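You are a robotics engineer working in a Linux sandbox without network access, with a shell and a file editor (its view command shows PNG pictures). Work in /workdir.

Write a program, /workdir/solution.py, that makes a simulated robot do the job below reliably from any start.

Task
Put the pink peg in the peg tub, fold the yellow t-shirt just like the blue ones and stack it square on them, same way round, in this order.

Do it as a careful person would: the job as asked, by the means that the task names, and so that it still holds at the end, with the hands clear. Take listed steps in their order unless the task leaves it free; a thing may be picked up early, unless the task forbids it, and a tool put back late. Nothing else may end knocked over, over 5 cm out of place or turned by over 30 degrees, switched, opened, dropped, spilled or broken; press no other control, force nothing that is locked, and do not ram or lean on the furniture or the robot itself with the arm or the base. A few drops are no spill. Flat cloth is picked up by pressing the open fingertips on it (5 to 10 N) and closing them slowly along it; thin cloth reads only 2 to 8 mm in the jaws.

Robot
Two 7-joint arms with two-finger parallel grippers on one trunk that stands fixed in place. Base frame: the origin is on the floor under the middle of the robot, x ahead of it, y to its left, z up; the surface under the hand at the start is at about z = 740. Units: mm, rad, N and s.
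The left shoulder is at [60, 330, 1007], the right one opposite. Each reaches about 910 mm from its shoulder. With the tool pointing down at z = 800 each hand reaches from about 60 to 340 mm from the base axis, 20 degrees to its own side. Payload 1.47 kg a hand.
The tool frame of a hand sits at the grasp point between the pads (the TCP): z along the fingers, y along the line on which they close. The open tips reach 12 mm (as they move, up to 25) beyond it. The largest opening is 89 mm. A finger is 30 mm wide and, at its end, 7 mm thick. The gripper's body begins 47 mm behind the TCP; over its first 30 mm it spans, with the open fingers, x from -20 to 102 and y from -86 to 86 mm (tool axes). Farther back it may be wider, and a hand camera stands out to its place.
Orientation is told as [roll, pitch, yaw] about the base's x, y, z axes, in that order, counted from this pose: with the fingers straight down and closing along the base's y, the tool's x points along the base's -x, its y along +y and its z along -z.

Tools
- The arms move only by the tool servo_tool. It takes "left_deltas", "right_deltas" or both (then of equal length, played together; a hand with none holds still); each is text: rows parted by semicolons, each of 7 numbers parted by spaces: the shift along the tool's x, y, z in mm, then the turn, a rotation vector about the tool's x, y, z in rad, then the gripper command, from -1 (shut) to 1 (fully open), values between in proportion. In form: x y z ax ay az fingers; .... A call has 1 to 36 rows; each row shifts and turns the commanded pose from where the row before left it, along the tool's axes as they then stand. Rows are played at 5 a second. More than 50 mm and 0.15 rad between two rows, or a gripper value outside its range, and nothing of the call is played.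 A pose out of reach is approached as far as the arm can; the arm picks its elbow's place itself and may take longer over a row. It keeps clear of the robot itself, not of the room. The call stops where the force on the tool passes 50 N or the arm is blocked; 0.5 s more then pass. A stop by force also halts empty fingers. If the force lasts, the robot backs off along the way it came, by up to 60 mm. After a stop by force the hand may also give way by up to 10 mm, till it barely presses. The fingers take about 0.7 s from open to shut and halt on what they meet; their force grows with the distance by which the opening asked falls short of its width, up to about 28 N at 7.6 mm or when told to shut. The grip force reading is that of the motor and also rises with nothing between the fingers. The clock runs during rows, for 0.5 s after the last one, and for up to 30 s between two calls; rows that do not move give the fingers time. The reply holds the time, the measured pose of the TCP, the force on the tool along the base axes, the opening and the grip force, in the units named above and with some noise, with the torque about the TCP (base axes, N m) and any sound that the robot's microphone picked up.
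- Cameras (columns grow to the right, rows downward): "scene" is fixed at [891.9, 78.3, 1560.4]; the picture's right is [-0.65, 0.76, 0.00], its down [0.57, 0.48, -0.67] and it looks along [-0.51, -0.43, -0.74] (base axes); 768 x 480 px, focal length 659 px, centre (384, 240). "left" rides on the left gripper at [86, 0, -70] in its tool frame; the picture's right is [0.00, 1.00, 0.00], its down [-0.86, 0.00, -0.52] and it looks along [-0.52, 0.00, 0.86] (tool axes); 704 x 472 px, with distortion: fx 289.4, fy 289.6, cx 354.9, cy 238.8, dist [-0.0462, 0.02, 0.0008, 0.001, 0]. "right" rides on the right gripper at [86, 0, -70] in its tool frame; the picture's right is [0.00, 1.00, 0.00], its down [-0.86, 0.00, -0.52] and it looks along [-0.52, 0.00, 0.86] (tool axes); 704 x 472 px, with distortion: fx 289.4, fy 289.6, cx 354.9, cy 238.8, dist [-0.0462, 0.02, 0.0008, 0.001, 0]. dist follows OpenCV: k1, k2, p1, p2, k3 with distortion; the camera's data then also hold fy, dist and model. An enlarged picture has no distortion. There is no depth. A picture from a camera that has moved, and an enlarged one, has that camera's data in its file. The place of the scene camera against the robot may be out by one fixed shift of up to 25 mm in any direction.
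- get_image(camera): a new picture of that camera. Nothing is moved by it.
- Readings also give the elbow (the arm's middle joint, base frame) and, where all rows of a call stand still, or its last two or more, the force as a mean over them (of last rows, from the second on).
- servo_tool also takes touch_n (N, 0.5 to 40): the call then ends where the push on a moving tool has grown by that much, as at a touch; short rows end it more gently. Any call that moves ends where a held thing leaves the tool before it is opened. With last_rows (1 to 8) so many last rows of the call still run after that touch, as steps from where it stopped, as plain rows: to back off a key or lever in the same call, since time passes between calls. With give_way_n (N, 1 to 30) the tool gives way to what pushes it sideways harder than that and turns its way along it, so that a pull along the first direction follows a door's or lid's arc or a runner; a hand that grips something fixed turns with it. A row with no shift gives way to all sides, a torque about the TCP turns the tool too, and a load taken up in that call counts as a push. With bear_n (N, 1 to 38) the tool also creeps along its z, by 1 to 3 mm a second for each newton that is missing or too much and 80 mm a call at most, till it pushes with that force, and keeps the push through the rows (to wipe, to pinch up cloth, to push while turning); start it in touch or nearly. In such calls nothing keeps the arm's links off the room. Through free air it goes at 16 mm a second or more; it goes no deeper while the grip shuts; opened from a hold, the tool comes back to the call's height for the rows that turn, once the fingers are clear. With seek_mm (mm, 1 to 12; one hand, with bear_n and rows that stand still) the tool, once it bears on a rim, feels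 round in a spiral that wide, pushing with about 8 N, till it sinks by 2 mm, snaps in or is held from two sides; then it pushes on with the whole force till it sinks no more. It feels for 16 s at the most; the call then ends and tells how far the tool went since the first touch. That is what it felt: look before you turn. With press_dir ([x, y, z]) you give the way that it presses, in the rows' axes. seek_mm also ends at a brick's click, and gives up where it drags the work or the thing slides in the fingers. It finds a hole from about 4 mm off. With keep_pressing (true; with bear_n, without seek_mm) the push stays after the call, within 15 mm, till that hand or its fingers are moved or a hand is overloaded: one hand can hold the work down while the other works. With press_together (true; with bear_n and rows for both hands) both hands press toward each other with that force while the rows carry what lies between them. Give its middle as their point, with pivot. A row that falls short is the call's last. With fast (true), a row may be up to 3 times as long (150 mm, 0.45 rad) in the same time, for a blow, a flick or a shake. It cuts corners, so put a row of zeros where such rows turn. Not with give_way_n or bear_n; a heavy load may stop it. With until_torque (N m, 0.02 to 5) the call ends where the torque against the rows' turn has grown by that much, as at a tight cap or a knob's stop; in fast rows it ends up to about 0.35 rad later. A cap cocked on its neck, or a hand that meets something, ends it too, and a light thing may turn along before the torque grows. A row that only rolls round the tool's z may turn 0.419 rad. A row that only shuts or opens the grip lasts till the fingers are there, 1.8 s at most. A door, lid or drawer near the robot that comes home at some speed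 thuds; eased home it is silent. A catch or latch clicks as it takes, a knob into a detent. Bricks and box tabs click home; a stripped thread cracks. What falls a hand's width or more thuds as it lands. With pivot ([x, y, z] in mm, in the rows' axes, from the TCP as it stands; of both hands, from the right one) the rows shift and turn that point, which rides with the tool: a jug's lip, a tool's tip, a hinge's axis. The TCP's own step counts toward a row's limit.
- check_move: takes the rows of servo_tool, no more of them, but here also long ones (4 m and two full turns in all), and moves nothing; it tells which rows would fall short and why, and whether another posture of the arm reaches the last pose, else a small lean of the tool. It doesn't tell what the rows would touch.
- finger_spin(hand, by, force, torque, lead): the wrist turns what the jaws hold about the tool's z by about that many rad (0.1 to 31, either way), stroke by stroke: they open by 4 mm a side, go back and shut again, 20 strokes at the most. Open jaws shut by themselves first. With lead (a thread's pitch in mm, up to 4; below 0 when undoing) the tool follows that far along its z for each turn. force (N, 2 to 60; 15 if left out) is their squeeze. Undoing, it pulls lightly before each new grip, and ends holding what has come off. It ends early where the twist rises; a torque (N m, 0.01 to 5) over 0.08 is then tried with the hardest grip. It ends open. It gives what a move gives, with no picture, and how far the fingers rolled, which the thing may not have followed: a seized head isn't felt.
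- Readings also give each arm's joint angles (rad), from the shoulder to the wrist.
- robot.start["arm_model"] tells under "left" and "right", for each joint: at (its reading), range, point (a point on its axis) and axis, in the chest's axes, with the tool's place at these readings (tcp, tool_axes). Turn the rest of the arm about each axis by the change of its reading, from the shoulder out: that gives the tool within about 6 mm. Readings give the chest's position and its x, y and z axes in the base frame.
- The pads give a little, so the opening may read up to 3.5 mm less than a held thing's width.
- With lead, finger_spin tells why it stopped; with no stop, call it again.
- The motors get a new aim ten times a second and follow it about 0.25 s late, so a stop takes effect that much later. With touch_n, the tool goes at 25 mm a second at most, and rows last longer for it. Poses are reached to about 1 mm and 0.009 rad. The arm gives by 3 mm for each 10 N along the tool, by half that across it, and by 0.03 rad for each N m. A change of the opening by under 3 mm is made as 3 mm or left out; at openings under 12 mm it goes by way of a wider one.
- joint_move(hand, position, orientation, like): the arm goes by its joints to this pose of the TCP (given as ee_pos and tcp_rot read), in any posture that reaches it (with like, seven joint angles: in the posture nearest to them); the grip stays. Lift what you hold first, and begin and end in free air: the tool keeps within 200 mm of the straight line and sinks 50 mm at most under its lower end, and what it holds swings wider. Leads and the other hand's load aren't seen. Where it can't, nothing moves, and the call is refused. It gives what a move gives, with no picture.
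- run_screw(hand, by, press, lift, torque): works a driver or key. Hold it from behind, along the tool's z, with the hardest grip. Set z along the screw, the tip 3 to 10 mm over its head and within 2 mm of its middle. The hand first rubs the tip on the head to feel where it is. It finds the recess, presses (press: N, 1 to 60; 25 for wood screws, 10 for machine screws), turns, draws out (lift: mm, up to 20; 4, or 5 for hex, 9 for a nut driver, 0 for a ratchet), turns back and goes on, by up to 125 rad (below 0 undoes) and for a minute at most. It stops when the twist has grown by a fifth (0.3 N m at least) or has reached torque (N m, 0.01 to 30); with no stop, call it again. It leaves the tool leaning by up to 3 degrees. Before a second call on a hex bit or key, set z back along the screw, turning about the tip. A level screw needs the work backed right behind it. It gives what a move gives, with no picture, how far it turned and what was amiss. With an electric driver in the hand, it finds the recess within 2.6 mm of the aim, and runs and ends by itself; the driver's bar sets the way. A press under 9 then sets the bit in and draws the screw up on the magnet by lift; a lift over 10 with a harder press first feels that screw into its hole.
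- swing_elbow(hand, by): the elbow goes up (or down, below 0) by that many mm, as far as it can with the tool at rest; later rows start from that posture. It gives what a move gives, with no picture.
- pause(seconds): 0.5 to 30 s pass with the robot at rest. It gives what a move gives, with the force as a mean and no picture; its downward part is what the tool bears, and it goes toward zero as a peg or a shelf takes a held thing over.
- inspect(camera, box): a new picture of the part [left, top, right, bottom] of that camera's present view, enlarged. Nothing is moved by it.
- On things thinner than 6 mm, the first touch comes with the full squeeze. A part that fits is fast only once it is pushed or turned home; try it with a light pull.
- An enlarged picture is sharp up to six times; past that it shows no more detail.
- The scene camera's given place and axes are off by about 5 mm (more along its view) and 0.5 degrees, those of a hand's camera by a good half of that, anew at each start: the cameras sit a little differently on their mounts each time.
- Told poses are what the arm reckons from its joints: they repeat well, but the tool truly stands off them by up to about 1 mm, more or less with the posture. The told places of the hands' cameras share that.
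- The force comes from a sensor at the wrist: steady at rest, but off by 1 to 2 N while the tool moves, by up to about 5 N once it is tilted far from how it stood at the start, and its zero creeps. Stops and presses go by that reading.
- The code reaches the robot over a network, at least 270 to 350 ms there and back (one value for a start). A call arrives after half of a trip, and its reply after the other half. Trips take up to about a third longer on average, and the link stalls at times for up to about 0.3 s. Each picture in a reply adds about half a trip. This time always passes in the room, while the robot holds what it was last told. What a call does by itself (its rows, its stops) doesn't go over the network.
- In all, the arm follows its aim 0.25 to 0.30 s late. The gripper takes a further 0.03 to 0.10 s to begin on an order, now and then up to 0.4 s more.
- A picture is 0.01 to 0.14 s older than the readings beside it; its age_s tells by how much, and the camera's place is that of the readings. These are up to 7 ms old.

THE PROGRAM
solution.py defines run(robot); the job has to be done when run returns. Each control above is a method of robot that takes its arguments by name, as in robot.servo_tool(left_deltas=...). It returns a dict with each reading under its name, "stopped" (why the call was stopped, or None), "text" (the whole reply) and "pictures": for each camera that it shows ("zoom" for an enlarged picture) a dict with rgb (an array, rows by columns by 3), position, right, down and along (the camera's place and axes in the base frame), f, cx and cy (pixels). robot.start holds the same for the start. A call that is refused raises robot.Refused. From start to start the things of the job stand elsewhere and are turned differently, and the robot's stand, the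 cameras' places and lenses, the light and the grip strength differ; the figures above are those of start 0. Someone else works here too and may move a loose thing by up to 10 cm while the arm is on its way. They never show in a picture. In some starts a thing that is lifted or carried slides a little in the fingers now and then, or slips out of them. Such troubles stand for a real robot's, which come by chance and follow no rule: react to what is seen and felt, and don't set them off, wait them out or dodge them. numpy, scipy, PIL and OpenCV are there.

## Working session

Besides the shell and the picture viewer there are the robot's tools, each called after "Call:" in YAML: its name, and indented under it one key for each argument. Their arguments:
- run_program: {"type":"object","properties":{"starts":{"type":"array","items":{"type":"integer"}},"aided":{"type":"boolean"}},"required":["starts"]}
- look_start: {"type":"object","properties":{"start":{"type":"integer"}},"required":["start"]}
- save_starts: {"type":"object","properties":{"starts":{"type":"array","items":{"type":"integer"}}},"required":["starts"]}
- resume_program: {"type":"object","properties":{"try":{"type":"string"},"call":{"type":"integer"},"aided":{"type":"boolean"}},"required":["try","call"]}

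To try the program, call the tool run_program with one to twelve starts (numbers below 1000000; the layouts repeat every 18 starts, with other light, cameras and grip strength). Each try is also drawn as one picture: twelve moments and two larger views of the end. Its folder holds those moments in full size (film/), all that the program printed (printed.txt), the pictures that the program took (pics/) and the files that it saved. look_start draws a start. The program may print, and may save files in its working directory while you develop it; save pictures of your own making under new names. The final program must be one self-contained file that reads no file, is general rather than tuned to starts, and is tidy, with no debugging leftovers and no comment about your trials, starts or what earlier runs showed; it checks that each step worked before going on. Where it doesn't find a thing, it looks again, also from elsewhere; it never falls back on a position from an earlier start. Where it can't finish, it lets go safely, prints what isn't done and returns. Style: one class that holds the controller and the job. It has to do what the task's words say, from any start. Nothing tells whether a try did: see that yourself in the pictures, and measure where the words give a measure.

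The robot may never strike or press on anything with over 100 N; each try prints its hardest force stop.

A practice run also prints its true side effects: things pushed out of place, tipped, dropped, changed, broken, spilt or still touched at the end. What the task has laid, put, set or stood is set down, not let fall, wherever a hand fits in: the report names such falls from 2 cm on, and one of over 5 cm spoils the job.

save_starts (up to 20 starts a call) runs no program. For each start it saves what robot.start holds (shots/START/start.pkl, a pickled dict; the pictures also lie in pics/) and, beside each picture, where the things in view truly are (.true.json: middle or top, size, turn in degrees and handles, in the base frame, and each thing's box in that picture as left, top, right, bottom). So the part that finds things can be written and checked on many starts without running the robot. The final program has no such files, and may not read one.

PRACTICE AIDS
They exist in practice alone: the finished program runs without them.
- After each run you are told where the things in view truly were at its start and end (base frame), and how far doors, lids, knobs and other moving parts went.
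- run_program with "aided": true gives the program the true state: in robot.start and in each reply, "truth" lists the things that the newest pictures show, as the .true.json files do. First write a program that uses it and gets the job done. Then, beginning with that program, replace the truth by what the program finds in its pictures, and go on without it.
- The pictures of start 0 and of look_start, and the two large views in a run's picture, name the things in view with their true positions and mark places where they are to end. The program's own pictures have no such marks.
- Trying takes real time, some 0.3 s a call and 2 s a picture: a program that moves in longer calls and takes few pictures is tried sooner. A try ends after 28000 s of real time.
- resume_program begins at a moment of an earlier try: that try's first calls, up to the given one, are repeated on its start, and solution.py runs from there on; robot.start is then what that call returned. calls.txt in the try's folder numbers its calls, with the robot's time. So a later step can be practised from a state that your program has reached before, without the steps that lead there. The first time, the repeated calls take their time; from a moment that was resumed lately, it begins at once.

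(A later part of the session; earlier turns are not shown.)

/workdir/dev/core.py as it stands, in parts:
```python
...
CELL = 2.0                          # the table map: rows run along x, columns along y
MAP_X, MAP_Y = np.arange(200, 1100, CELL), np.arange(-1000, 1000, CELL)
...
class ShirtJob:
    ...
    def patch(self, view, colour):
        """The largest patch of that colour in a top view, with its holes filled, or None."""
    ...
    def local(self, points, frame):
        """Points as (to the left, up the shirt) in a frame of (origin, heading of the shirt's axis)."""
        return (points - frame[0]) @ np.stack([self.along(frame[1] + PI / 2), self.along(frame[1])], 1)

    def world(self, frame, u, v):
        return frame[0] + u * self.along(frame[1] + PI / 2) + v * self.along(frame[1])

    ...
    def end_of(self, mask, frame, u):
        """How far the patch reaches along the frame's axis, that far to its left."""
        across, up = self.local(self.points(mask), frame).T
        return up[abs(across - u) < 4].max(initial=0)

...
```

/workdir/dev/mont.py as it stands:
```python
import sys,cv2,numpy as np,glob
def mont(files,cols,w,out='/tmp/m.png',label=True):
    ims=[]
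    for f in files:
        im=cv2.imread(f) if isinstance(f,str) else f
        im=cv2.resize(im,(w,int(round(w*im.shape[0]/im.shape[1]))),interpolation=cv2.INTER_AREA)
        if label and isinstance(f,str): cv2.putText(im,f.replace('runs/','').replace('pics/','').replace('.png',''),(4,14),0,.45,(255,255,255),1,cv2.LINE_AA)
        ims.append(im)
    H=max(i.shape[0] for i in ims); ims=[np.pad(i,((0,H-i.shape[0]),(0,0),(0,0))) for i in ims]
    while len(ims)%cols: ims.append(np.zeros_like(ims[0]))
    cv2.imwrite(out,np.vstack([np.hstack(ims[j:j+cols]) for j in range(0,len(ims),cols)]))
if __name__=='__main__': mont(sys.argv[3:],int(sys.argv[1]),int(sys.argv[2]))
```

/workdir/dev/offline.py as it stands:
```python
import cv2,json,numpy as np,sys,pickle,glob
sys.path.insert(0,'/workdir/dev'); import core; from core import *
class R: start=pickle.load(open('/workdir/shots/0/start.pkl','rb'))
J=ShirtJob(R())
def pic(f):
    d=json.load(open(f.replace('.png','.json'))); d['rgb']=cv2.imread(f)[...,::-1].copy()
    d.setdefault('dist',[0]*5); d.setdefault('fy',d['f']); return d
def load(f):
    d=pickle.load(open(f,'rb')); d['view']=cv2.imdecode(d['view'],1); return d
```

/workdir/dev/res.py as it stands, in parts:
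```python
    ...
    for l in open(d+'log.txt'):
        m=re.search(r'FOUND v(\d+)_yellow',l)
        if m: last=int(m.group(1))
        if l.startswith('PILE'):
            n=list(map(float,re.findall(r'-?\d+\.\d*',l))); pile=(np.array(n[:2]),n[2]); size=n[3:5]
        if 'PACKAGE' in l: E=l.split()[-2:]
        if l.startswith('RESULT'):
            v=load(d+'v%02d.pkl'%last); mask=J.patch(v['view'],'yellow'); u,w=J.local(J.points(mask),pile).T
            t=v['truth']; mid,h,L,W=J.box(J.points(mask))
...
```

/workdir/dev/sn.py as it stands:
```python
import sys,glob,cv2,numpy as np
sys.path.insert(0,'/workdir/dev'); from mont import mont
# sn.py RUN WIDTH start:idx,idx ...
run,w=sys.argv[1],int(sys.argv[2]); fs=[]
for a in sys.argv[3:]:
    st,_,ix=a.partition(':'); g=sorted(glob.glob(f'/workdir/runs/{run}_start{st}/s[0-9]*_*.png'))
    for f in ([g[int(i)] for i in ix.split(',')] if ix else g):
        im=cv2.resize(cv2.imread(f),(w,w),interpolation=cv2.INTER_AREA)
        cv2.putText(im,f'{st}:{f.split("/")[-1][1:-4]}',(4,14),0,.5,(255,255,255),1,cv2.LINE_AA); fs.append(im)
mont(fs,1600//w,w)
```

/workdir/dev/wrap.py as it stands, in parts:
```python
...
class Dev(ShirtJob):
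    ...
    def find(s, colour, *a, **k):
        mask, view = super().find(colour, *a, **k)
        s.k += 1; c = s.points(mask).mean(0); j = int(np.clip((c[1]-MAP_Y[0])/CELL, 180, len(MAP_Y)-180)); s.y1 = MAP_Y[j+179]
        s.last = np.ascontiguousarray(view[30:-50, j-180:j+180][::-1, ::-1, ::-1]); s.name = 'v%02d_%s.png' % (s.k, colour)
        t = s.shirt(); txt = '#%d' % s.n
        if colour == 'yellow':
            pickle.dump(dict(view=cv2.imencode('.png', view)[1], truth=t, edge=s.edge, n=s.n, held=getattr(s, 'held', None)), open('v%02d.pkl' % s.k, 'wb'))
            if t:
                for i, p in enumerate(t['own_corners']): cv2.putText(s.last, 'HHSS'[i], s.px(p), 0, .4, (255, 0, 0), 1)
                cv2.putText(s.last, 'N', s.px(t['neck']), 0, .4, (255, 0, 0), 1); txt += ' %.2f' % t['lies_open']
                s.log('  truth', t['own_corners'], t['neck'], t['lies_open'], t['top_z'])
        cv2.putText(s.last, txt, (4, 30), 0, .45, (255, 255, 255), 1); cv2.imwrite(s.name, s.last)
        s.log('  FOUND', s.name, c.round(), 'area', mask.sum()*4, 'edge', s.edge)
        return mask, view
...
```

```bash
cd /workdir; diff dev/core_026.py dev/core_027.py | sed -n 1,260p | grep -v "^---" | cut -c1-190 | sed -n 40,200p; for s in runs/026*/; do echo $s $(grep -E "VARIANT|HELD" $s/log.txt | cut -c1-120); done
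```

```text
>         if self.pose(hand)[2] < pose[2] + 24:
>             self.move({hand: self.shifted(self.pose(hand), way), 'pace': 8}, bear_n=3)
380,381c387,390
<         width = 42 + 30 * abs(np.sin(pose[3] - peg[1]))
<         room = min(self.clearance(peg[0] + side * (width / 2 + 4) * self.along(pose[3] + PI / 2)) for side in (1, -1))
>         in_tub = self.in_tub(peg[0])
>         width = (32 if in_tub else 42) + 30 * abs(np.sin(pose[3] - peg[1]))
>         finger = (width / 2 + 4) * self.along(pose[3] + PI / 2)
>         room = min(self.room(peg[0] + finger, in_tub), self.room(peg[0] - finger, in_tub))
384,385c393,394
<             raise RuntimeError('the peg lay too near the tub or the pile')
<         self.move({hand: pose + (30 if room > 30 else 50) * UP, 'grip': width, 'rows': 3})
>             raise RuntimeError('the peg lay too near the tub\'s wall or the pile')
>         self.move({hand: pose + (30 if room > 30 and not in_tub else 50) * UP, 'grip': width, 'rows': 3})
421c430,432
<         for _ in range(9):
>         """Sets the peg down in the tub; one that has fallen into it is taken up and set down anew."""
>         fallen = False
>         for attempt in range(10):
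423,424c434,436
<                 if self.peg_in_tub():
<                     return True
>                 if self.peg_in_tub() and (not fallen or attempt == 9):
>                     return
>                 fallen = True
425a438
>                 fallen = False
428c441
<         return False
>         raise RuntimeError('the peg would not go into the tub')
491c504
<     def pair_poses(self, left, right, turn=0.0, least_tilt=0.0):
>     def pair_poses(self, left, right, turn=0.0, tilts=(0, 0.7)):
494c507
<         poses = {h: self.pinch_pose(h, xy, heading + side * turn, 1.5 if turn == 0 else 0.8, least_tilt=least_tilt)
>         poses = {h: self.pinch_pose(h, xy, heading + side * turn, 1.5 if turn == 0 else 0.8, tilts=tilts)
579c592
<         self.move({hand: self.leaning(hand, (at[:2] + path[0][0]) / 2, TABLE + 400)},
>         self.move({hand: at + 300 * UP}, {hand: self.leaning(hand, (at[:2] + path[0][0]) / 2, TABLE + 440)},
594c607
<         poses = {h: self.pinch_pose(h, xy, closing, 0.8) for h in HANDS}
>         poses = {h: self.pinch_pose(h, xy, closing, 0.8, tilts=(0, 0.85)) for h in HANDS}
608c621
<         self.carry_over(xy, max(np.linalg.norm(way) - 825, 25) * self.unit(way), PI / 2)
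>         self.carry_over(xy, max(np.linalg.norm(way) - 850, 25) * self.unit(way), PI / 2)
695c708
<             limit = max(2.3, sorted(angle for _, angle in corners)[1] + 0.01)
>             limit = max(2.3, min([angle for c, angle in corners if not held(c)], default=0) + 0.05)
733c746
<                     heaped = lays is None and mask.sum() * CELL ** 2 < 40000
>                     heaped = lays is None and mask.sum() * CELL ** 2 < 50000
755c768
<         tip = self.inside(mask, outline[sleeve], depth + 7)
>         tip = self.inside(mask, outline[sleeve], depth + 9)
761,763c774,777
<         """Folds in what lies beyond the lines at the hem and at the sleeve; gives the new patch."""
<         for attempt in range(5):
<             parts = self.flap(mask, frame, side, lines, 8 + 3 * attempt)
>         """Folds in what lies beyond the lines, first at the hem, then at the sleeve; gives the new patch."""
>         depth = 8
>         for _ in range(7):
>             parts = self.flap(mask, frame, side, lines, depth)
767,768c781
<                 for xy, shift in parts:
<                     self.carry_over(xy, shift, frame[1] + PI / 2)
>                 self.carry_over(*parts[self.order], frame[1] + PI / 2)
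769a783
>                 depth += 3
792,799c806,814
<     def side_by_side(self, spots, heading, goal):
<         """Pinch poses for two spots that close along heading; a hand that is short of reach for the way leans in."""
<         poses = {h: np.array([*spot, TABLE + 5, heading + PI + side * (PI / 2 - 0.1), 0, 0])
<                  for h, side, spot in zip(HANDS, (1, -1), spots)}
<         there = self.carried(poses, goal, 30)
<         short = [h for h in HANDS if not (self.reaches(h, poses[h] + 30 * UP) and self.reaches(h, there[h]))]
<         for hand in short:
<             poses[hand] = self.pinch_pose(hand, poses[hand][:2], heading, 0.6, least_tilt=0.35 + 0.1 * len(short))
>     def side_by_side(self, spots, heading, goals):
>         """Pinch poses that close along heading and lean inward, more so where the hand's goal is far from it."""
>         poses = {}
>         for hand, side, spot, goal in zip(HANDS, (1, -1), spots, goals):
>             inward = self.along(heading - side * PI / 2)
>             pose = np.array([*(spot + 4 * inward), TABLE + 6, heading + PI + side * (PI / 2 - 0.1), *(0.14 * inward)])
>             if not all(self.reaches(hand, self.moved(pose, xy, 30, 0)) for xy in (spot, goal)):
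>                 pose = np.array([*(spot + 10 * inward), TABLE + 7, heading + PI - side * PI / 2, *(0.45 * inward)])
>             poses[hand] = pose
811c826
<             poses = next(filter(None, (self.pair_poses(*pair, -0.8, 0.55) for pair in spots)), None)
>             poses = next(filter(None, (self.pair_poses(*pair, -0.8, (0.55, 0.85)) for pair in spots)), None)
822,824c837,839
<         """Lays the strip's hem over on its shoulders."""
<         at = self.pinch_hem(mask, frame)
<         landing = np.mean([self.end_of(mask, frame, u) for u in (-66, 66)]) - self.gap - 28
>         """Lays the strip's hem over on its shoulders, each corner to its mirror image; gives the strip's heading."""
>         held = self.local(np.array(self.hem_corners(mask, frame)[::-1]), frame)
>         landing = np.mean([self.end_of(mask, frame, u) for u in (-66, 66)]) - self.gap - 28 + held[:, 1].mean()
827,831c842,848
<         ends = {h: np.array([*self.world(frame, -side * half, landing), TABLE + 22, away + PI - side * PI / 2,
<                              *(0.55 * self.along(away - side * PI / 2))]) for h, side in zip(HANDS, (1, -1))}
<         self.log('  HEM', landing, half, self.world(frame, 0, landing).round())
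<         self.move(*[{**{h: at[h] + (ends[h] - at[h]) * (0.3 * t + 0.35 * (1 - np.cos(PI * t))) + 140 * np.sin(PI * t) * UP
<                         for h in HANDS}, 'pace': 30} for t in np.linspace(0, 1, 11)[1:]])
>         ends = {h: np.array([*self.world(frame, held[:, 0].mean() - side * half, landing - v), TABLE + 22,
>                              away + PI - side * PI / 2, *(0.55 * self.along(away - side * PI / 2))])
>                 for h, side, v in zip(HANDS, (1, -1), held[:, 1])}
>         self.log('  HEM', landing, half, held.round().tolist())
>         at = self.pinch_hem(mask, frame)
>         arc = [(0.3 * t + 0.35 * (1 - np.cos(PI * t)), 140 * np.sin(PI * t)) for t in np.linspace(0, 1, 11)[1:]]
>         self.move(*[{**{h: at[h] + (ends[h] - at[h]) * share + z * UP for h in HANDS}, 'pace': 30} for share, z in arc])
839c856
<         half = size[1] / 2 - np.array(self.less)
>         half = size[1] / 2 - np.array([15, 10])
846,849c863,864
<         if self.waist:
<             mask = self.take_in_waist(mask, frame, size[1] - 8)
<             frame = self.strip_frame(mask, frame)
<         return self.fold_half(mask, frame)
>         mask = self.take_in_waist(mask, frame, size[1] - 10)
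>         return self.fold_half(mask, self.strip_frame(mask, frame))
862,868c877,883
<     def eased(self, poses):
<         """Two poses, shifted sideways together as little as it takes for both hands to reach them."""
<         for shift in sorted(range(-130, 131, 5), key=abs):
<             moved = {h: self.leaning(h, p[:2] + (0, shift), p[2], p[3], p[4:]) for h, p in poses.items()}
<             if all(p is not None and self.tilt(p) < 1.15 for p in moved.values()):
<                 return moved
<         raise RuntimeError('the hands do not reach the pile')
>     def shortfall(self, hand, pose):
>         """The least shift along y, toward the hand's own side, with which it reaches the pose."""
>         for shift in np.arange(0, 151, 3) * (1 if hand == LEFT else -1):
>             nearer = self.leaning(hand, pose[:2] + (0, shift), pose[2], pose[3], pose[4:])
>             if nearer is not None and self.tilt(nearer) < 1.15:
>                 return shift
>         raise RuntimeError(f'the {hand} hand does not reach the pile')
882,884c897,899
<         The hands lean, so that the outer finger slides along the table. Gives the poses of the pinch, without
<         that lean, the shirt's frame and its length."""
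<         for attempt in range(4):
>         The hands lean, so that the outer finger slides along the table. Gives the poses, without that lean,
>         that hold the shirt taut where it lay, the frame at its fold, heading away from its collar, and its length."""
>         for _ in range(4):
888,890c903,906
<             spots = [self.world(frame, u, self.end_of(mask, frame, u) - self.nip) for u in (middle - 63, middle + 63)]
<             away = self.wrap(frame[1] + PI)
<             lean = np.array([0, 0, 0, 0, *(self.lean * self.along(away))])
>             spots = [self.world(frame, u, self.end_of(mask, frame, u) - self.nip) for u in middle + np.array(self.hold)]
>             away = (frame[0], self.wrap(frame[1] + PI))
>             forward = self.along(away[1])
>             poses = self.side_by_side(spots, away[1], [self.world(pile, u, 175) for u in (63, -63)])
892,893c908
<                 poses = self.side_by_side(spots, away, self.world(pile, 0, 175))
<                 at = self.pinch({h: pose + lean + 28 * self.lean * UP for h, pose in poses.items()}, 60)
>                 at = self.pinch({h: pose + (0, 0, 8, 0, *(0.3 * forward)) for h, pose in poses.items()}, 60)
895c910
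<                 steps = [{**{h: self.shifted(at[h], d * self.along(away), z) for h in HANDS}, 'pace': 20}
>                 steps = [{**{h: self.shifted(at[h], d * forward, z) for h in HANDS}, 'pace': 20}
899d913
<                 self.snap('raised')
901c915,918
<                     return {h: at[h] - lean for h in HANDS}, frame, length
>                     for hand, side in zip(HANDS, (1, -1)):
runs/026_start121/ VARIANT waist 0 gap 32 lean 0.25 nip 26 stroke 0 HELD 5.928289994561744 [[-57.0, 179.0], [69.0, 191.0]] [6.3, 7.1] [751, 749]
runs/026_start123/ VARIANT waist 0 gap 20 lean 0.38 nip 33 stroke 0 HELD 3.180597031743652 [[-60.0, 175.0], [66.0, 165.0]] [10.5, 5.9] [749, 751]
runs/026_start124/ VARIANT waist 1 gap 32 lean 0.25 nip 33 stroke 35 HELD -4.025057814614314 [[-67.0, 181.0], [59.0, 180.0]] [10.8, 10.0] [748, 749]
runs/026_start136/ VARIANT waist 0 gap 20 lean 0.25 nip 26 stroke 35
runs/026_start137/ VARIANT waist 1 gap 20 lean 0.38 nip 26 stroke 35 HELD 1.1667451286491684 [[-62.0, 200.0], [64.0, 204.0]] [7.6, 7.6] [746, 745]
runs/026_start90/ VARIANT waist 0 gap 32 lean 0.38 nip 33 stroke 35 HELD 8.910625816954035 [[-54.0, 197.0], [72.0, 202.0]] [8.1, 3.6] [752, 745]
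runs/026_start91/ VARIANT waist 1 gap 20 lean 0.25 nip 33 stroke 35 HELD 12.476971704485344 [[-51.0, 179.0], [75.0, 192.0]] [9.2, 5.7] [754, 746]
runs/026_start93/ VARIANT waist 0 gap 20 lean 0.38 nip 26 stroke 0 HELD -5.558390252619311 [[-69.0, 192.0], [57.0, 194.0]] [7.1, 8.4] [747, 748]
runs/026_start94/ VARIANT waist 1 gap 32 lean 0.25 nip 26 stroke 35 HELD 2.169237519684316 [[-61.0, 186.0], [65.0, 192.0]] [7.2, 7.9] [754, 750]
runs/026_start95/ VARIANT waist 0 gap 32 lean 0.25 nip 33 stroke 0 HELD 5.505452118935668 [[-57.0, 192.0], [69.0, 190.0]] [8.2, 8.2] [752, 748]
runs/026_start96/ VARIANT waist 1 gap 20 lean 0.38 nip 33 stroke 0 HELD 1.406505424465081 [[-62.0, 181.0], [64.0, 171.0]] [7.9, 6.8] [748, 746]
runs/026_start98/ VARIANT waist 1 gap 32 lean 0.38 nip 26 stroke 0
```

```bash
cd /workdir; python3 dev/sn.py 027 400 127 139 141 131 | head; ls runs/027_start139/*.png | head -40
```

```text
runs/027_start139/film.png
runs/027_start139/s01_lift.png
runs/027_start139/s02_down.png
runs/027_start139/s03_end.png
runs/027_start139/v01_green.png
runs/027_start139/v02_blue.png
runs/027_start139/v03_green.png
runs/027_start139/v04_pink.png
runs/027_start139/v05_green.png
runs/027_start139/v06_pink.png
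runs/027_start139/v07_blue.png
runs/027_start139/v08_yellow.png
runs/027_start139/v09_yellow.png
runs/027_start139/v10_yellow.png
runs/027_start139/v11_yellow.png
runs/027_start139/v12_yellow.png
runs/027_start139/v13_yellow.png
runs/027_start139/v14_yellow.png
runs/027_start139/v15_yellow.png
runs/027_start139/v16_yellow.png
runs/027_start139/v17_yellow.png
runs/027_start139/v18_yellow.png
runs/027_start139/v19_blue.png
runs/027_start139/v20_yellow.png
runs/027_start139/v21_yellow.png
runs/027_start139/v22_green.png
runs/027_start139/v23_pink.png
```

View /tmp/m.png

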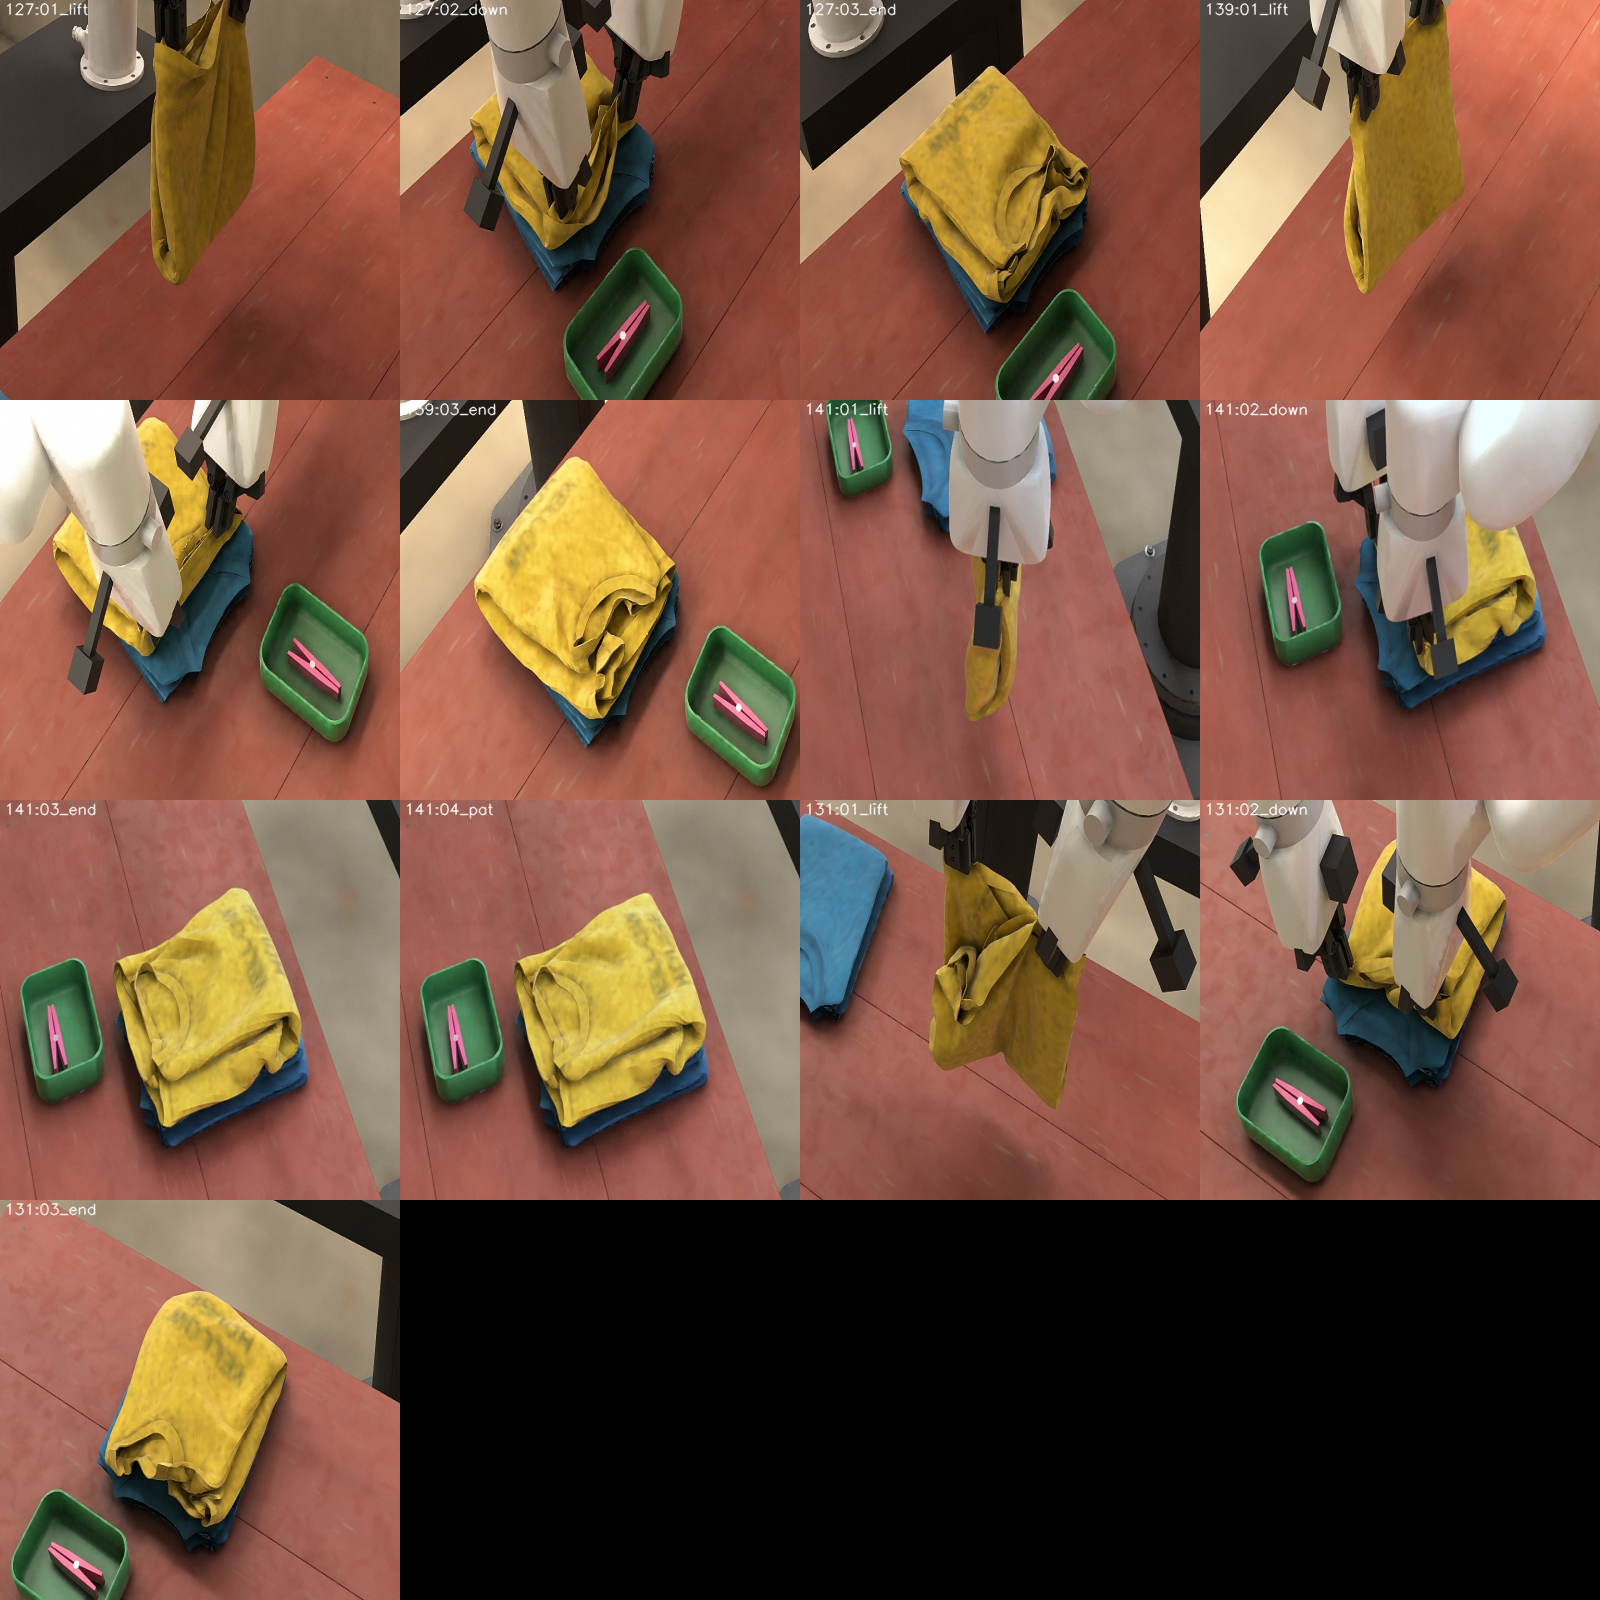

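```bash
cd /workdir; nproc; cat > dev/tips.py <<'E'
import sys,re,glob; sys.path.insert(0,'/workdir/dev')
from offline import *
from mont import mont
fs=[]
for run in sys.argv[1:]:
  for d in sorted(glob.glob(f'/workdir/runs/{run}_start*/')):
    last=None
    for l in open(d+'log.txt'):
        m=re.search(r'FOUND v(\d+)_yellow',l)
        if m: last=int(m.group(1))
        if 'PACKAGE' in l:
            n=list(map(float,re.findall(r'-?\d+\.\d*',l))); fr=(np.array(n[:2]),n[2]); E=n[3]
        if 'HELD' in l:
            v=load(d+'v%02d.pkl'%last); mask=J.patch(v['view'],'yellow'); t=v['truth']
            us=np.arange(-110,111,2); top=np.array([J.end_of(mask,fr,u) for u in us])
            f=lambda u: np.interp(u,us,top)
            cs=np.arange(-24,25,2); c=cs[np.argmax(f(cs-48)+f(cs+48)-f(cs-20)/2-f(cs+20)/2)]
            print(d.split('/')[-2],'E %.0f old %.0f new %d'%(E,float(l.split()[1]),c),'neck',J.local(np.array(t['neck'][:2]),fr).round(),'tips',f(np.array([c-48,c+48])).round(),'sh',f(np.array([c-63,c+63])).round(),'H',J.local(np.array(t['own_corners'])[:2,:2],fr).round().tolist())
            U,V=np.meshgrid(np.arange(-120,121,.8),np.arange(90,250,.8)); cells=((J.world(fr,U[...,None],V[...,None])-(MAP_X[0],MAP_Y[0]))/CELL).astype(np.float32)
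            im=cv2.remap(v['view'],cells[...,1],cells[...,0],cv2.INTER_CUBIC)[...,::-1].copy()
            for u in (c-48,c+48): cv2.circle(im,(int((u+120)/.8),int((f(u)-90)/.8)),3,(255,0,0),-1)
            cv2.putText(im,d.split('/')[-2][1:].replace('start','')+' E%.0f'%E,(3,14),0,.5,(255,255,255),1,cv2.LINE_AA); fs.append(im)
mont(fs,6,300)
E
python3 dev/tips.py 027 026
```

```text
2
027_start126 E 216 old 8 new 22 neck [ 21. 209.] tips [226. 217.] sh [219. 204.] H [[-36.0, 191.0], [55.0, 191.0]]
027_start126 E 214 old 13 new 12 neck [ 11. 213.] tips [219. 218.] sh [206. 208.] H [[-32.0, 193.0], [48.0, 116.0]]
027_start127 E 214 old -11 new 2 neck [  8. 204.] tips [220. 218.] sh [210. 209.] H [[-45.0, 194.0], [55.0, 185.0]]
027_start130 E 228 old -3 new -4 neck [  3. 224.] tips [230. 237.] sh [217. 234.] H [[-29.0, 168.0], [46.0, 171.0]]
027_start131 E 227 old 6 new 18 neck [ 23. 223.] tips [236. 231.] sh [227. 222.] H [[-69.0, 192.0], [60.0, 153.0]]
027_start132 E 222 old 1 new 4 neck [  7. 213.] tips [224. 229.] sh [208. 223.] H [[-56.0, 196.0], [39.0, 185.0]]
027_start132 E 221 old -2 new -16 neck [-14. 215.] tips [227. 222.] sh [199. 215.] H [[-27.0, 187.0], [16.0, 192.0]]
027_start136 E 230 old -3 new -4 neck [ -9. 226.] tips [230. 238.] sh [226. 227.] H [[-32.0, 174.0], [27.0, 194.0]]
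027_start136 E 223 old -15 new -24 neck [-25. 220.] tips [219. 232.] sh [211. 221.] H [[-25.0, 194.0], [39.0, 180.0]]
027_start139 E 213 old 6 new 0 neck [  1. 201.] tips [214. 222.] sh [205. 211.] H [[-26.0, 178.0], [36.0, 195.0]]
027_start141 E 223 old -4 new -6 neck [  0. 219.] tips [219. 232.] sh [210. 226.] H [[-33.0, 194.0], [43.0, 193.0]]
027_start143 E 216 old -10 new 16 neck [ 16. 210.] tips [224. 218.] sh [218. 202.] H [[-56.0, 204.0], [76.0, 162.0]]
027_start144 E 226 old -20 new -16 neck [-15. 216.] tips [221. 235.] sh [212. 226.] H [[-83.0, 207.0], [48.0, 183.0]]
027_start61 E 226 old 2 new 22 neck [ 21. 221.] tips [236. 226.] sh [230. 183.] H [[-73.0, 182.0], [42.0, 180.0]]
027_start61 E 221 old -9 new -4 neck [  2. 220.] tips [224. 228.] sh [213. 219.] H [[-87.0, 194.0], [106.0, 176.0]]
026_start121 E 213 old 6 new 18 neck [ 18. 206.] tips [219. 219.] sh [211. 191.] H [[-21.0, 172.0], [37.0, 187.0]]
026_start123 E 218 old 3 new -22 neck [-29. 204.] tips [212. 227.] sh [178. 216.] H [[-61.0, 200.0], [32.0, 181.0]]
026_start124 E 214 old -4 new -10 neck [ -7. 202.] tips [216. 222.] sh [208. 217.] H [[-34.0, 190.0], [44.0, 184.0]]
026_start137 E 232 old 1 new -8 neck [ -6. 226.] tips [226. 240.] sh [216. 236.] H [[-77.0, 194.0], [91.0, 174.0]]
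026_start90 E 236 old 9 new 24 neck [ 28. 233.] tips [244. 236.] sh [236. 207.] H [[-41.0, 181.0], [77.0, 158.0]]
026_start91 E 223 old 12 new 24 neck [ 32. 220.] tips [231. 220.] sh [220. 224.] H [[-40.0, 192.0], [54.0, 189.0]]
026_start93 E 222 old -6 new -4 neck [ -3. 220.] tips [228. 228.] sh [219. 217.] H [[-67.0, 179.0], [50.0, 181.0]]
026_start94 E 216 old 2 new 4 neck [  3. 209.] tips [222. 222.] sh [213. 217.] H [[-31.0, 188.0], [47.0, 193.0]]
026_start95 E 229 old 6 new 0 neck [  3. 227.] tips [234. 235.] sh [216. 227.] H [[-37.0, 177.0], [39.0, 191.0]]
026_start96 E 215 old 1 new -20 neck [-17. 210.] tips [215. 224.] sh [197. 219.] H [[-55.0, 193.0], [49.0, 197.0]]
```

View /tmp/m.png

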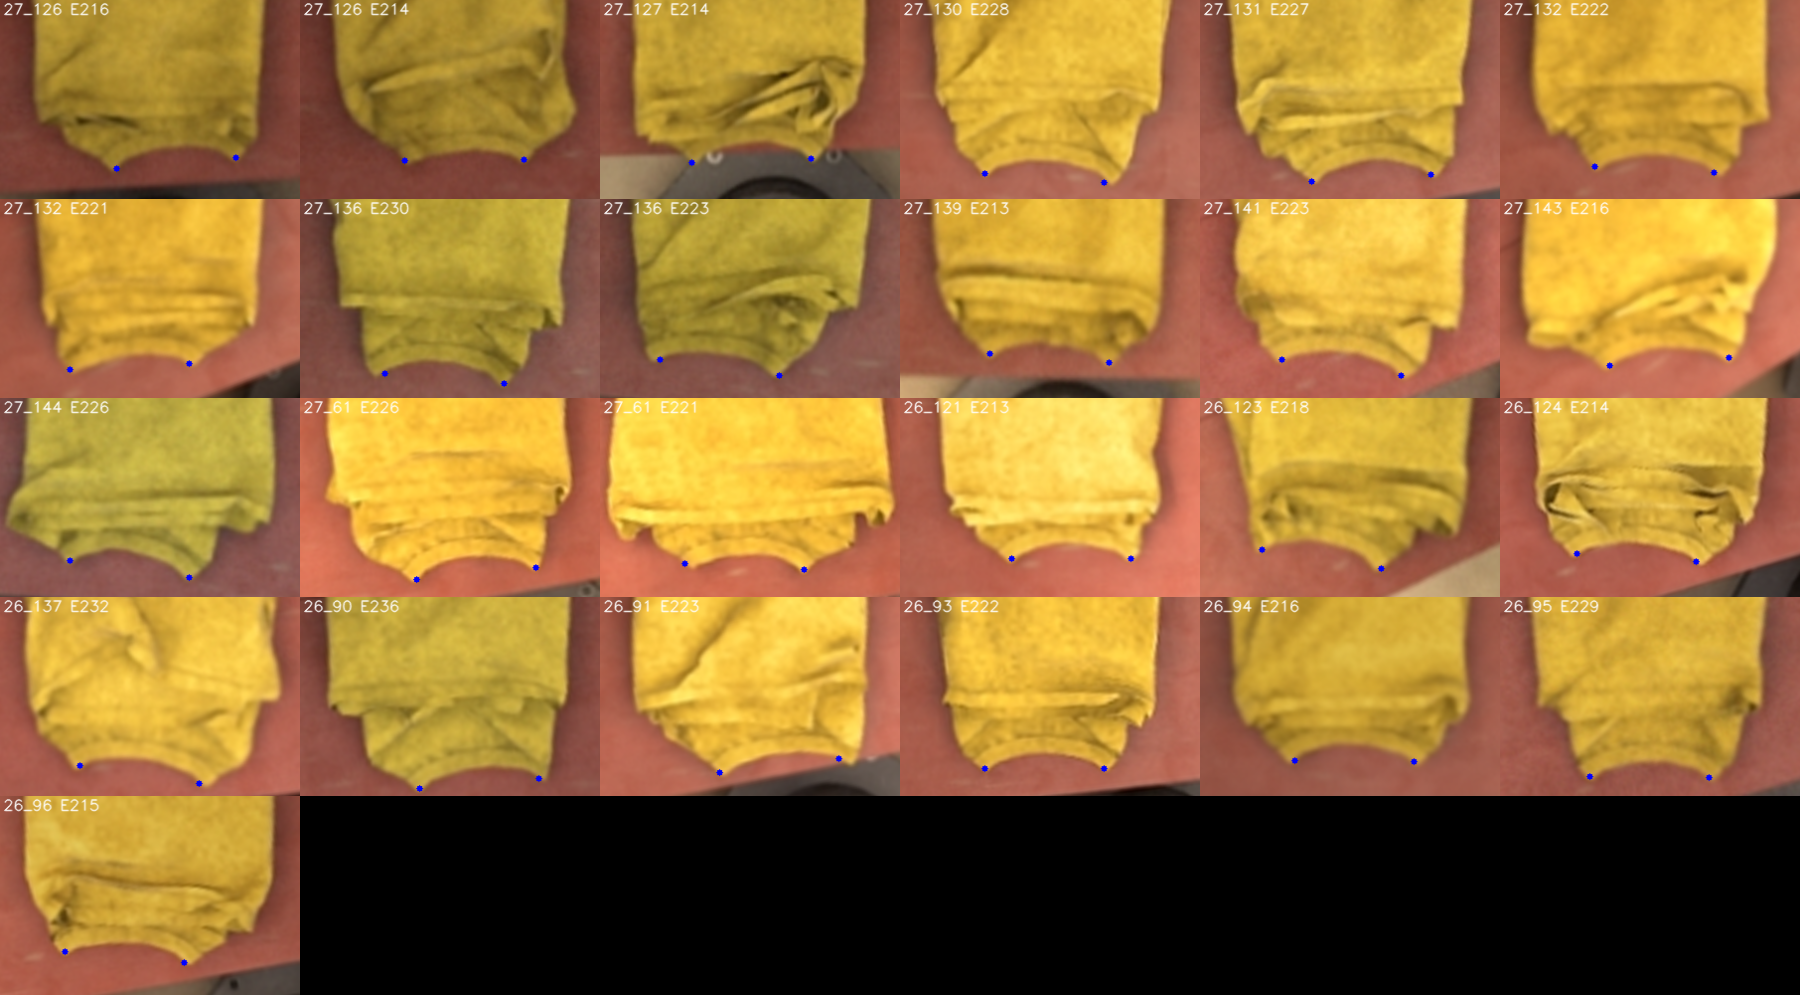

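```bash
cd /workdir; for s in 126 127 136 143 139 132; do echo == $s; grep -A9 " HEM " runs/027_start$s/log.txt | grep -E "PINCH|servo" | grep -v "stopped in row" | cut -c1-200; done | tail -48; python3 - <<'E'
import json,glob
E
ls runs/027_start127/film
```

```text
#319 servo 3980/800 [809  52 751] f[-1.4 -1.3  7.8] w3.6 j[ 0.3  1.1  0.  -0.8] [813 -37 751] f[-1.6 -0.1  7.7] w4.0 j[ 0.2  1.2  0.2 -0.8] ['stops so far: 1, the hardest at 50 N']
#320 servo 4015/805 [443  19 757] f[ 0.8 -0.3  4.1] w3.6 j[ 0.1  0.3  0.5 -2. ] [469 -99 760] f[0.  0.3 2.8] w2.8 j[-0.3  0.4  0.6 -2. ] ['stops so far: 1, the hardest at 50 N']
#321 servo 4042/809 [398  81 905] f[-0.3 -0.1 -0.2] w43.6 j[ 0.  -0.3  0.4 -1.6] [ 444 -171  910] f[-0.3 -0.2 -0.1] w44.0 j[-0.5 -0.1  0.6 -2. ] ['stops so far: 1, the hardest at 50 N']
== 127
  PINCH {'left': [765.74, 62.74, 748.23, 2.3, 0.37, -0.41], 'right': [762.29, -22.88, 748.23, 3.9, 0.4, 0.38]}
#142 servo 1602/350 [767  65 779] f[-0.6  0.1 -0.6] w36.0 j[ 0.3  0.9  0.  -1. ] [763 -24 780] f[ 0.1 -0.1  0.6] w35.7 j[ 0.2  0.9  0.2 -0.6] 
#144 servo 1639/355 [769  59 750] f[-3.1 -0.8  7.2] w3.5 j[ 0.3  0.9  0.1 -1. ] [765 -19 751] f[-1.5  0.6  7.1] w5.6 j[ 0.2  1.   0.2 -0.6] 
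#145 servo 1688/360 [408  83 760] f[ 0.  -3.7  3.3] w3.5 j[ 0.2  0.2  0.3 -2.2] [409 -29 760] f[1.2 4.1 5.5] w4.9 j[-0.2  0.3  0.8 -2. ] 
#146 servo 1734/365 [375 152 908] f[-0.6 -0.1  0.3] w43.8 j[ 0.  -0.4  0.1 -1.9] [372 -98 908] f[-0.2  0.2  0.5] w44.1 j[-0.4 -0.5  0.7 -1.9] 
== 136
  PINCH {'left': [799.86, 102.98, 748.23, 2.33, 0.38, -0.4], 'right': [798.28, -6.86, 748.23, 3.93, 0.39, 0.39]}
#140 servo 1616/357 [800 103 777] f[ 0.2 -0.9  0. ] w35.5 j[ 0.1  1.   0.3 -0.8] [798  -8 778] f[-0.2 -0.4  0.5] w35.5 j[ 0.3  1.1  0.2 -0.6] 
#142 servo 1646/362 [802  98 752] f[-1.9 -1.5  7.5] w2.7 j[ 0.1  1.   0.3 -0.9] [801  -3 751] f[-1.9  0.   6.7] w2.4 j[ 0.3  1.1  0.2 -0.6] 
#143 servo 1684/367 [442 130 759] f[ 0.2 -3.6  1.3] w2.7 j[-0.4  0.3  0.7 -2.1] [429   8 759] f[0.5 2.3 1.3] w2.4 j[-0.2  0.4  0.9 -1.7] 
#144 servo 1705/370 [411 199 910] f[-0.4 -1.5 -0.5] w44.4 j[-0.5 -0.3  0.5 -2.1] [391 -59 910] f[-0.5 -0.2  0.4] w43.5 j[-0.5 -0.4  0.9 -1.8] 
  PINCH {'left': [799.86, 107.82, 748.23, 2.29, 0.36, -0.41], 'right': [794.63, 10.1, 748.23, 3.89, 0.4, 0.37]}
#356 servo 4339/926 [799 108 777] f[-0.1 -0.4 -0.5] w35.5 j[ 0.2  1.   0.1 -1. ] [794  10 778] f[-0.2 -1.3 -0.4] w35.5 j[ 0.3  1.1  0.2 -0.5] 
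#358 servo 4357/931 [803 103 752] f[-2.3 -1.3  7.2] w2.7 j[ 0.2  1.   0.1 -1. ] [798  14 751] f[-1.6 -0.1  6.2] w2.7 j[ 0.3  1.2  0.2 -0.5] 
#359 servo 4383/935 [431  94 761] f[ 1.4 -5.1  5.7] w2.7 j[-0.   0.2  0.4 -2.2] [450 -23 758] f[-0.5  2.6  2. ] w2.7 j[-0.3  0.5  0.8 -1.7] 
#360 servo 4401/939 [390 161 909] f[-0.3 -1.3 -0.1] w43.5 j[-0.1 -0.4  0.3 -1.8] [420 -94 908] f[-0.2 -0.7  0.2] w44.0 j[-0.7 -0.3  1.  -1.9] 
== 143
  PINCH {'left': [782.77, 255.78, 748.23, 1.92, 0.19, -0.52], 'right': [732.96, 145.77, 748.23, 3.52, 0.51, 0.2]}
#125 servo 1494/297 [782 256 779] f[0.  0.  0.2] w35.5 j[-0.2  1.   0.3 -1.5] [732 145 780] f[-0.1  0.  -0.2] w35.5 j[0.6 1.1 0.1 0.5] 
#127 servo 1567/306 [786 251 751] f[-1.8  0.   8. ] w3.2 j[-0.2  1.1  0.3 -1.6] [738 150 752] f[-1.2 -0.1  7.3] w7.7 j[0.6 1.2 0.1 0.5] 
#128 servo 1613/311 [436 376 758] f[ 0.  -3.2  2.1] w2.9 j[-0.7  0.3  0.3 -2.5] [411 229 758] f[0.4 2.8 2.9] w4.5 j[ 0.6  0.7  0.4 -0. ] 
#129 servo 1637/314 [424 451 908] f[-0.3  0.2  0.2] w44.5 j[-0.8  0.1  0.2 -2.5] [358 174 907] f[-0.5 -0.3  0.4] w43.5 j[ 0.   0.2  1.  -0.2] 
  PINCH {'left': [792.37, 217.18, 748.23, 1.97, 0.22, -0.51], 'right': [763.94, 143.66, 749.05, 3.57, 0.59, 0.27]}
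#232 servo 3112/569 [792 218 778] f[-0.5  0.1  0.4] w35.5 j[-0.2  1.   0.3 -1.4] [763 142 779] f[-0.4 -0.2  0. ] w35.8 j[0.6 1.2 0.1 0.4] 
#234 servo 3169/576 [794 212 752] f[-2.4 -0.7  8.2] w3.5 j[-0.2  1.1  0.3 -1.4] [770 148 753] f[-0.9  0.4  7. ] w4.5 j[0.6 1.3 0.1 0.4] 
#235 servo 3226/580 [467 348 759] f[-1.8 -6.1  2.8] w3.5 j[-0.6  0.4  0.4 -2.4] [436 243 761] f[2.4 6.3 2.8] w4.5 j[0.6 0.8 0.4 0. ] 
#236 servo 3275/585 [459 427 909] f[-0.2  0.1  0.3] w43.5 j[-0.8  0.2  0.3 -2.5] [379 190 907] f[-0.4 -0.4  0.5] w44.5 j[ 0.2  0.3  0.8 -0.1] 
== 139
  PINCH {'left': [784.17, 59.11, 748.23, 2.36, 0.39, -0.39], 'right': [785.96, -34.53, 748.23, 3.96, 0.38, 0.4]}
#137 servo 1443/322 [785  61 777] f[-0.2 -0.4  0.3] w35.6 j[ 0.3  0.9  0.  -0.9] [785 -35 779] f[ 0.   0.6 -0.1] w36.0 j[ 0.2  1.   0.2 -0.7] 
#139 servo 1475/328 [787  56 752] f[-2.  -1.2  7.7] w3.2 j[ 0.3  1.   0.  -0.9] [789 -30 751] f[-1.4  1.6  7.5] w3.6 j[ 0.2  1.1  0.2 -0.7] 
#140 servo 1523/332 [420  80 761] f[ 0.5 -5.8  4.8] w3.2 j[ 0.1  0.2  0.3 -2.2] [410 -34 760] f[0.9 6.  1.5] w3.2 j[-0.2  0.3  0.8 -2. ] 
#141 servo 1560/336 [387 150 908] f[-0.1 -0.4  0. ] w43.2 j[ 0.  -0.4  0.2 -1.9] [ 374 -102  908] f[ 0.2  0.3 -0.1] w43.2 j[-0.3 -0.5  0.6 -1.8] 
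== 132
  PINCH {'left': [851.84, 159.27, 748.23, 2.3, 0.37, -0.41], 'right': [816.56, 66.27, 749.05, 3.6, 0.58, 0.29]}
#118 servo 1306/283 [853 162 781] f[-0.2 -0.1  0.3] w35.6 j[ 0.   1.2  0.2 -0.9] [817  66 780] f[-0.3 -0.1 -0.1] w36.0 j[0.4 1.2 0.1 0.1] 
#120 servo 1388/292 [857 155 752] f[-2.3 -0.8  8.2] w5.6 j[ 0.   1.3  0.3 -0.9] [824  71 754] f[-2.   0.3  7.8] w2.4 j[0.5 1.3 0.1 0.1] 
#121 servo 1431/297 [505 285 758] f[ 0.6 -2.6  3.7] w3.6 j[-0.6  0.5  0.5 -2.3] [469 175 757] f[0.1 1.4 2.6] w2.0 j[ 0.4  0.7  0.4 -0.3] 
#122 servo 1461/301 [493 360 908] f[-0.3 -0.2  0.2] w43.6 j[-0.8  0.2  0.5 -2.3] [413 123 906] f[-0.2  0.2 -0.1] w44.0 j[-0.2  0.2  1.  -0.5] 
  PINCH {'left': [847.8, 157.46, 748.23, 2.27, 0.35, -0.42], 'right': [821.07, 65.66, 749.44, 3.67, 0.6, 0.35]}
#300 servo 3853/748 [848 158 777] f[-0.3 -0.1  0. ] w35.6 j[ 0.1  1.2  0.1 -1. ] [819  65 780] f[-0.1  0.2 -0.3] w35.6 j[ 0.4  1.2  0.1 -0.1] 
#302 servo 3887/754 [852 152 751] f[-2.8 -1.2  7.4] w3.6 j[ 0.1  1.3  0.1 -1.1] [827  71 754] f[-1.9  0.3  7.2] w3.2 j[ 0.4  1.4  0.1 -0.1] 
#303 servo 3925/758 [507 272 760] f[-0.6 -3.1  5.5] w3.6 j[-0.3  0.4  0.2 -2.4] [471 166 760] f[1.7 3.4 4.4] w2.8 j[ 0.4  0.7  0.5 -0.5] 
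#304 servo 3953/763 [493 348 908] f[-0.5 -0.5  0.2] w43.6 j[-0.4  0.2  0.2 -2.3] [416 112 905] f[-0.2  0.2 -0.2] w44.4 j[-0.1  0.2  1.  -0.7] 
00_0s.png
01_24s.png
02_42s.png
03_69s.png
04_100s.png
05_126s.png
06_164s.png
07_196s.png
08_246s.png
09_309s.png
10_372s.png
11_440s.png
```

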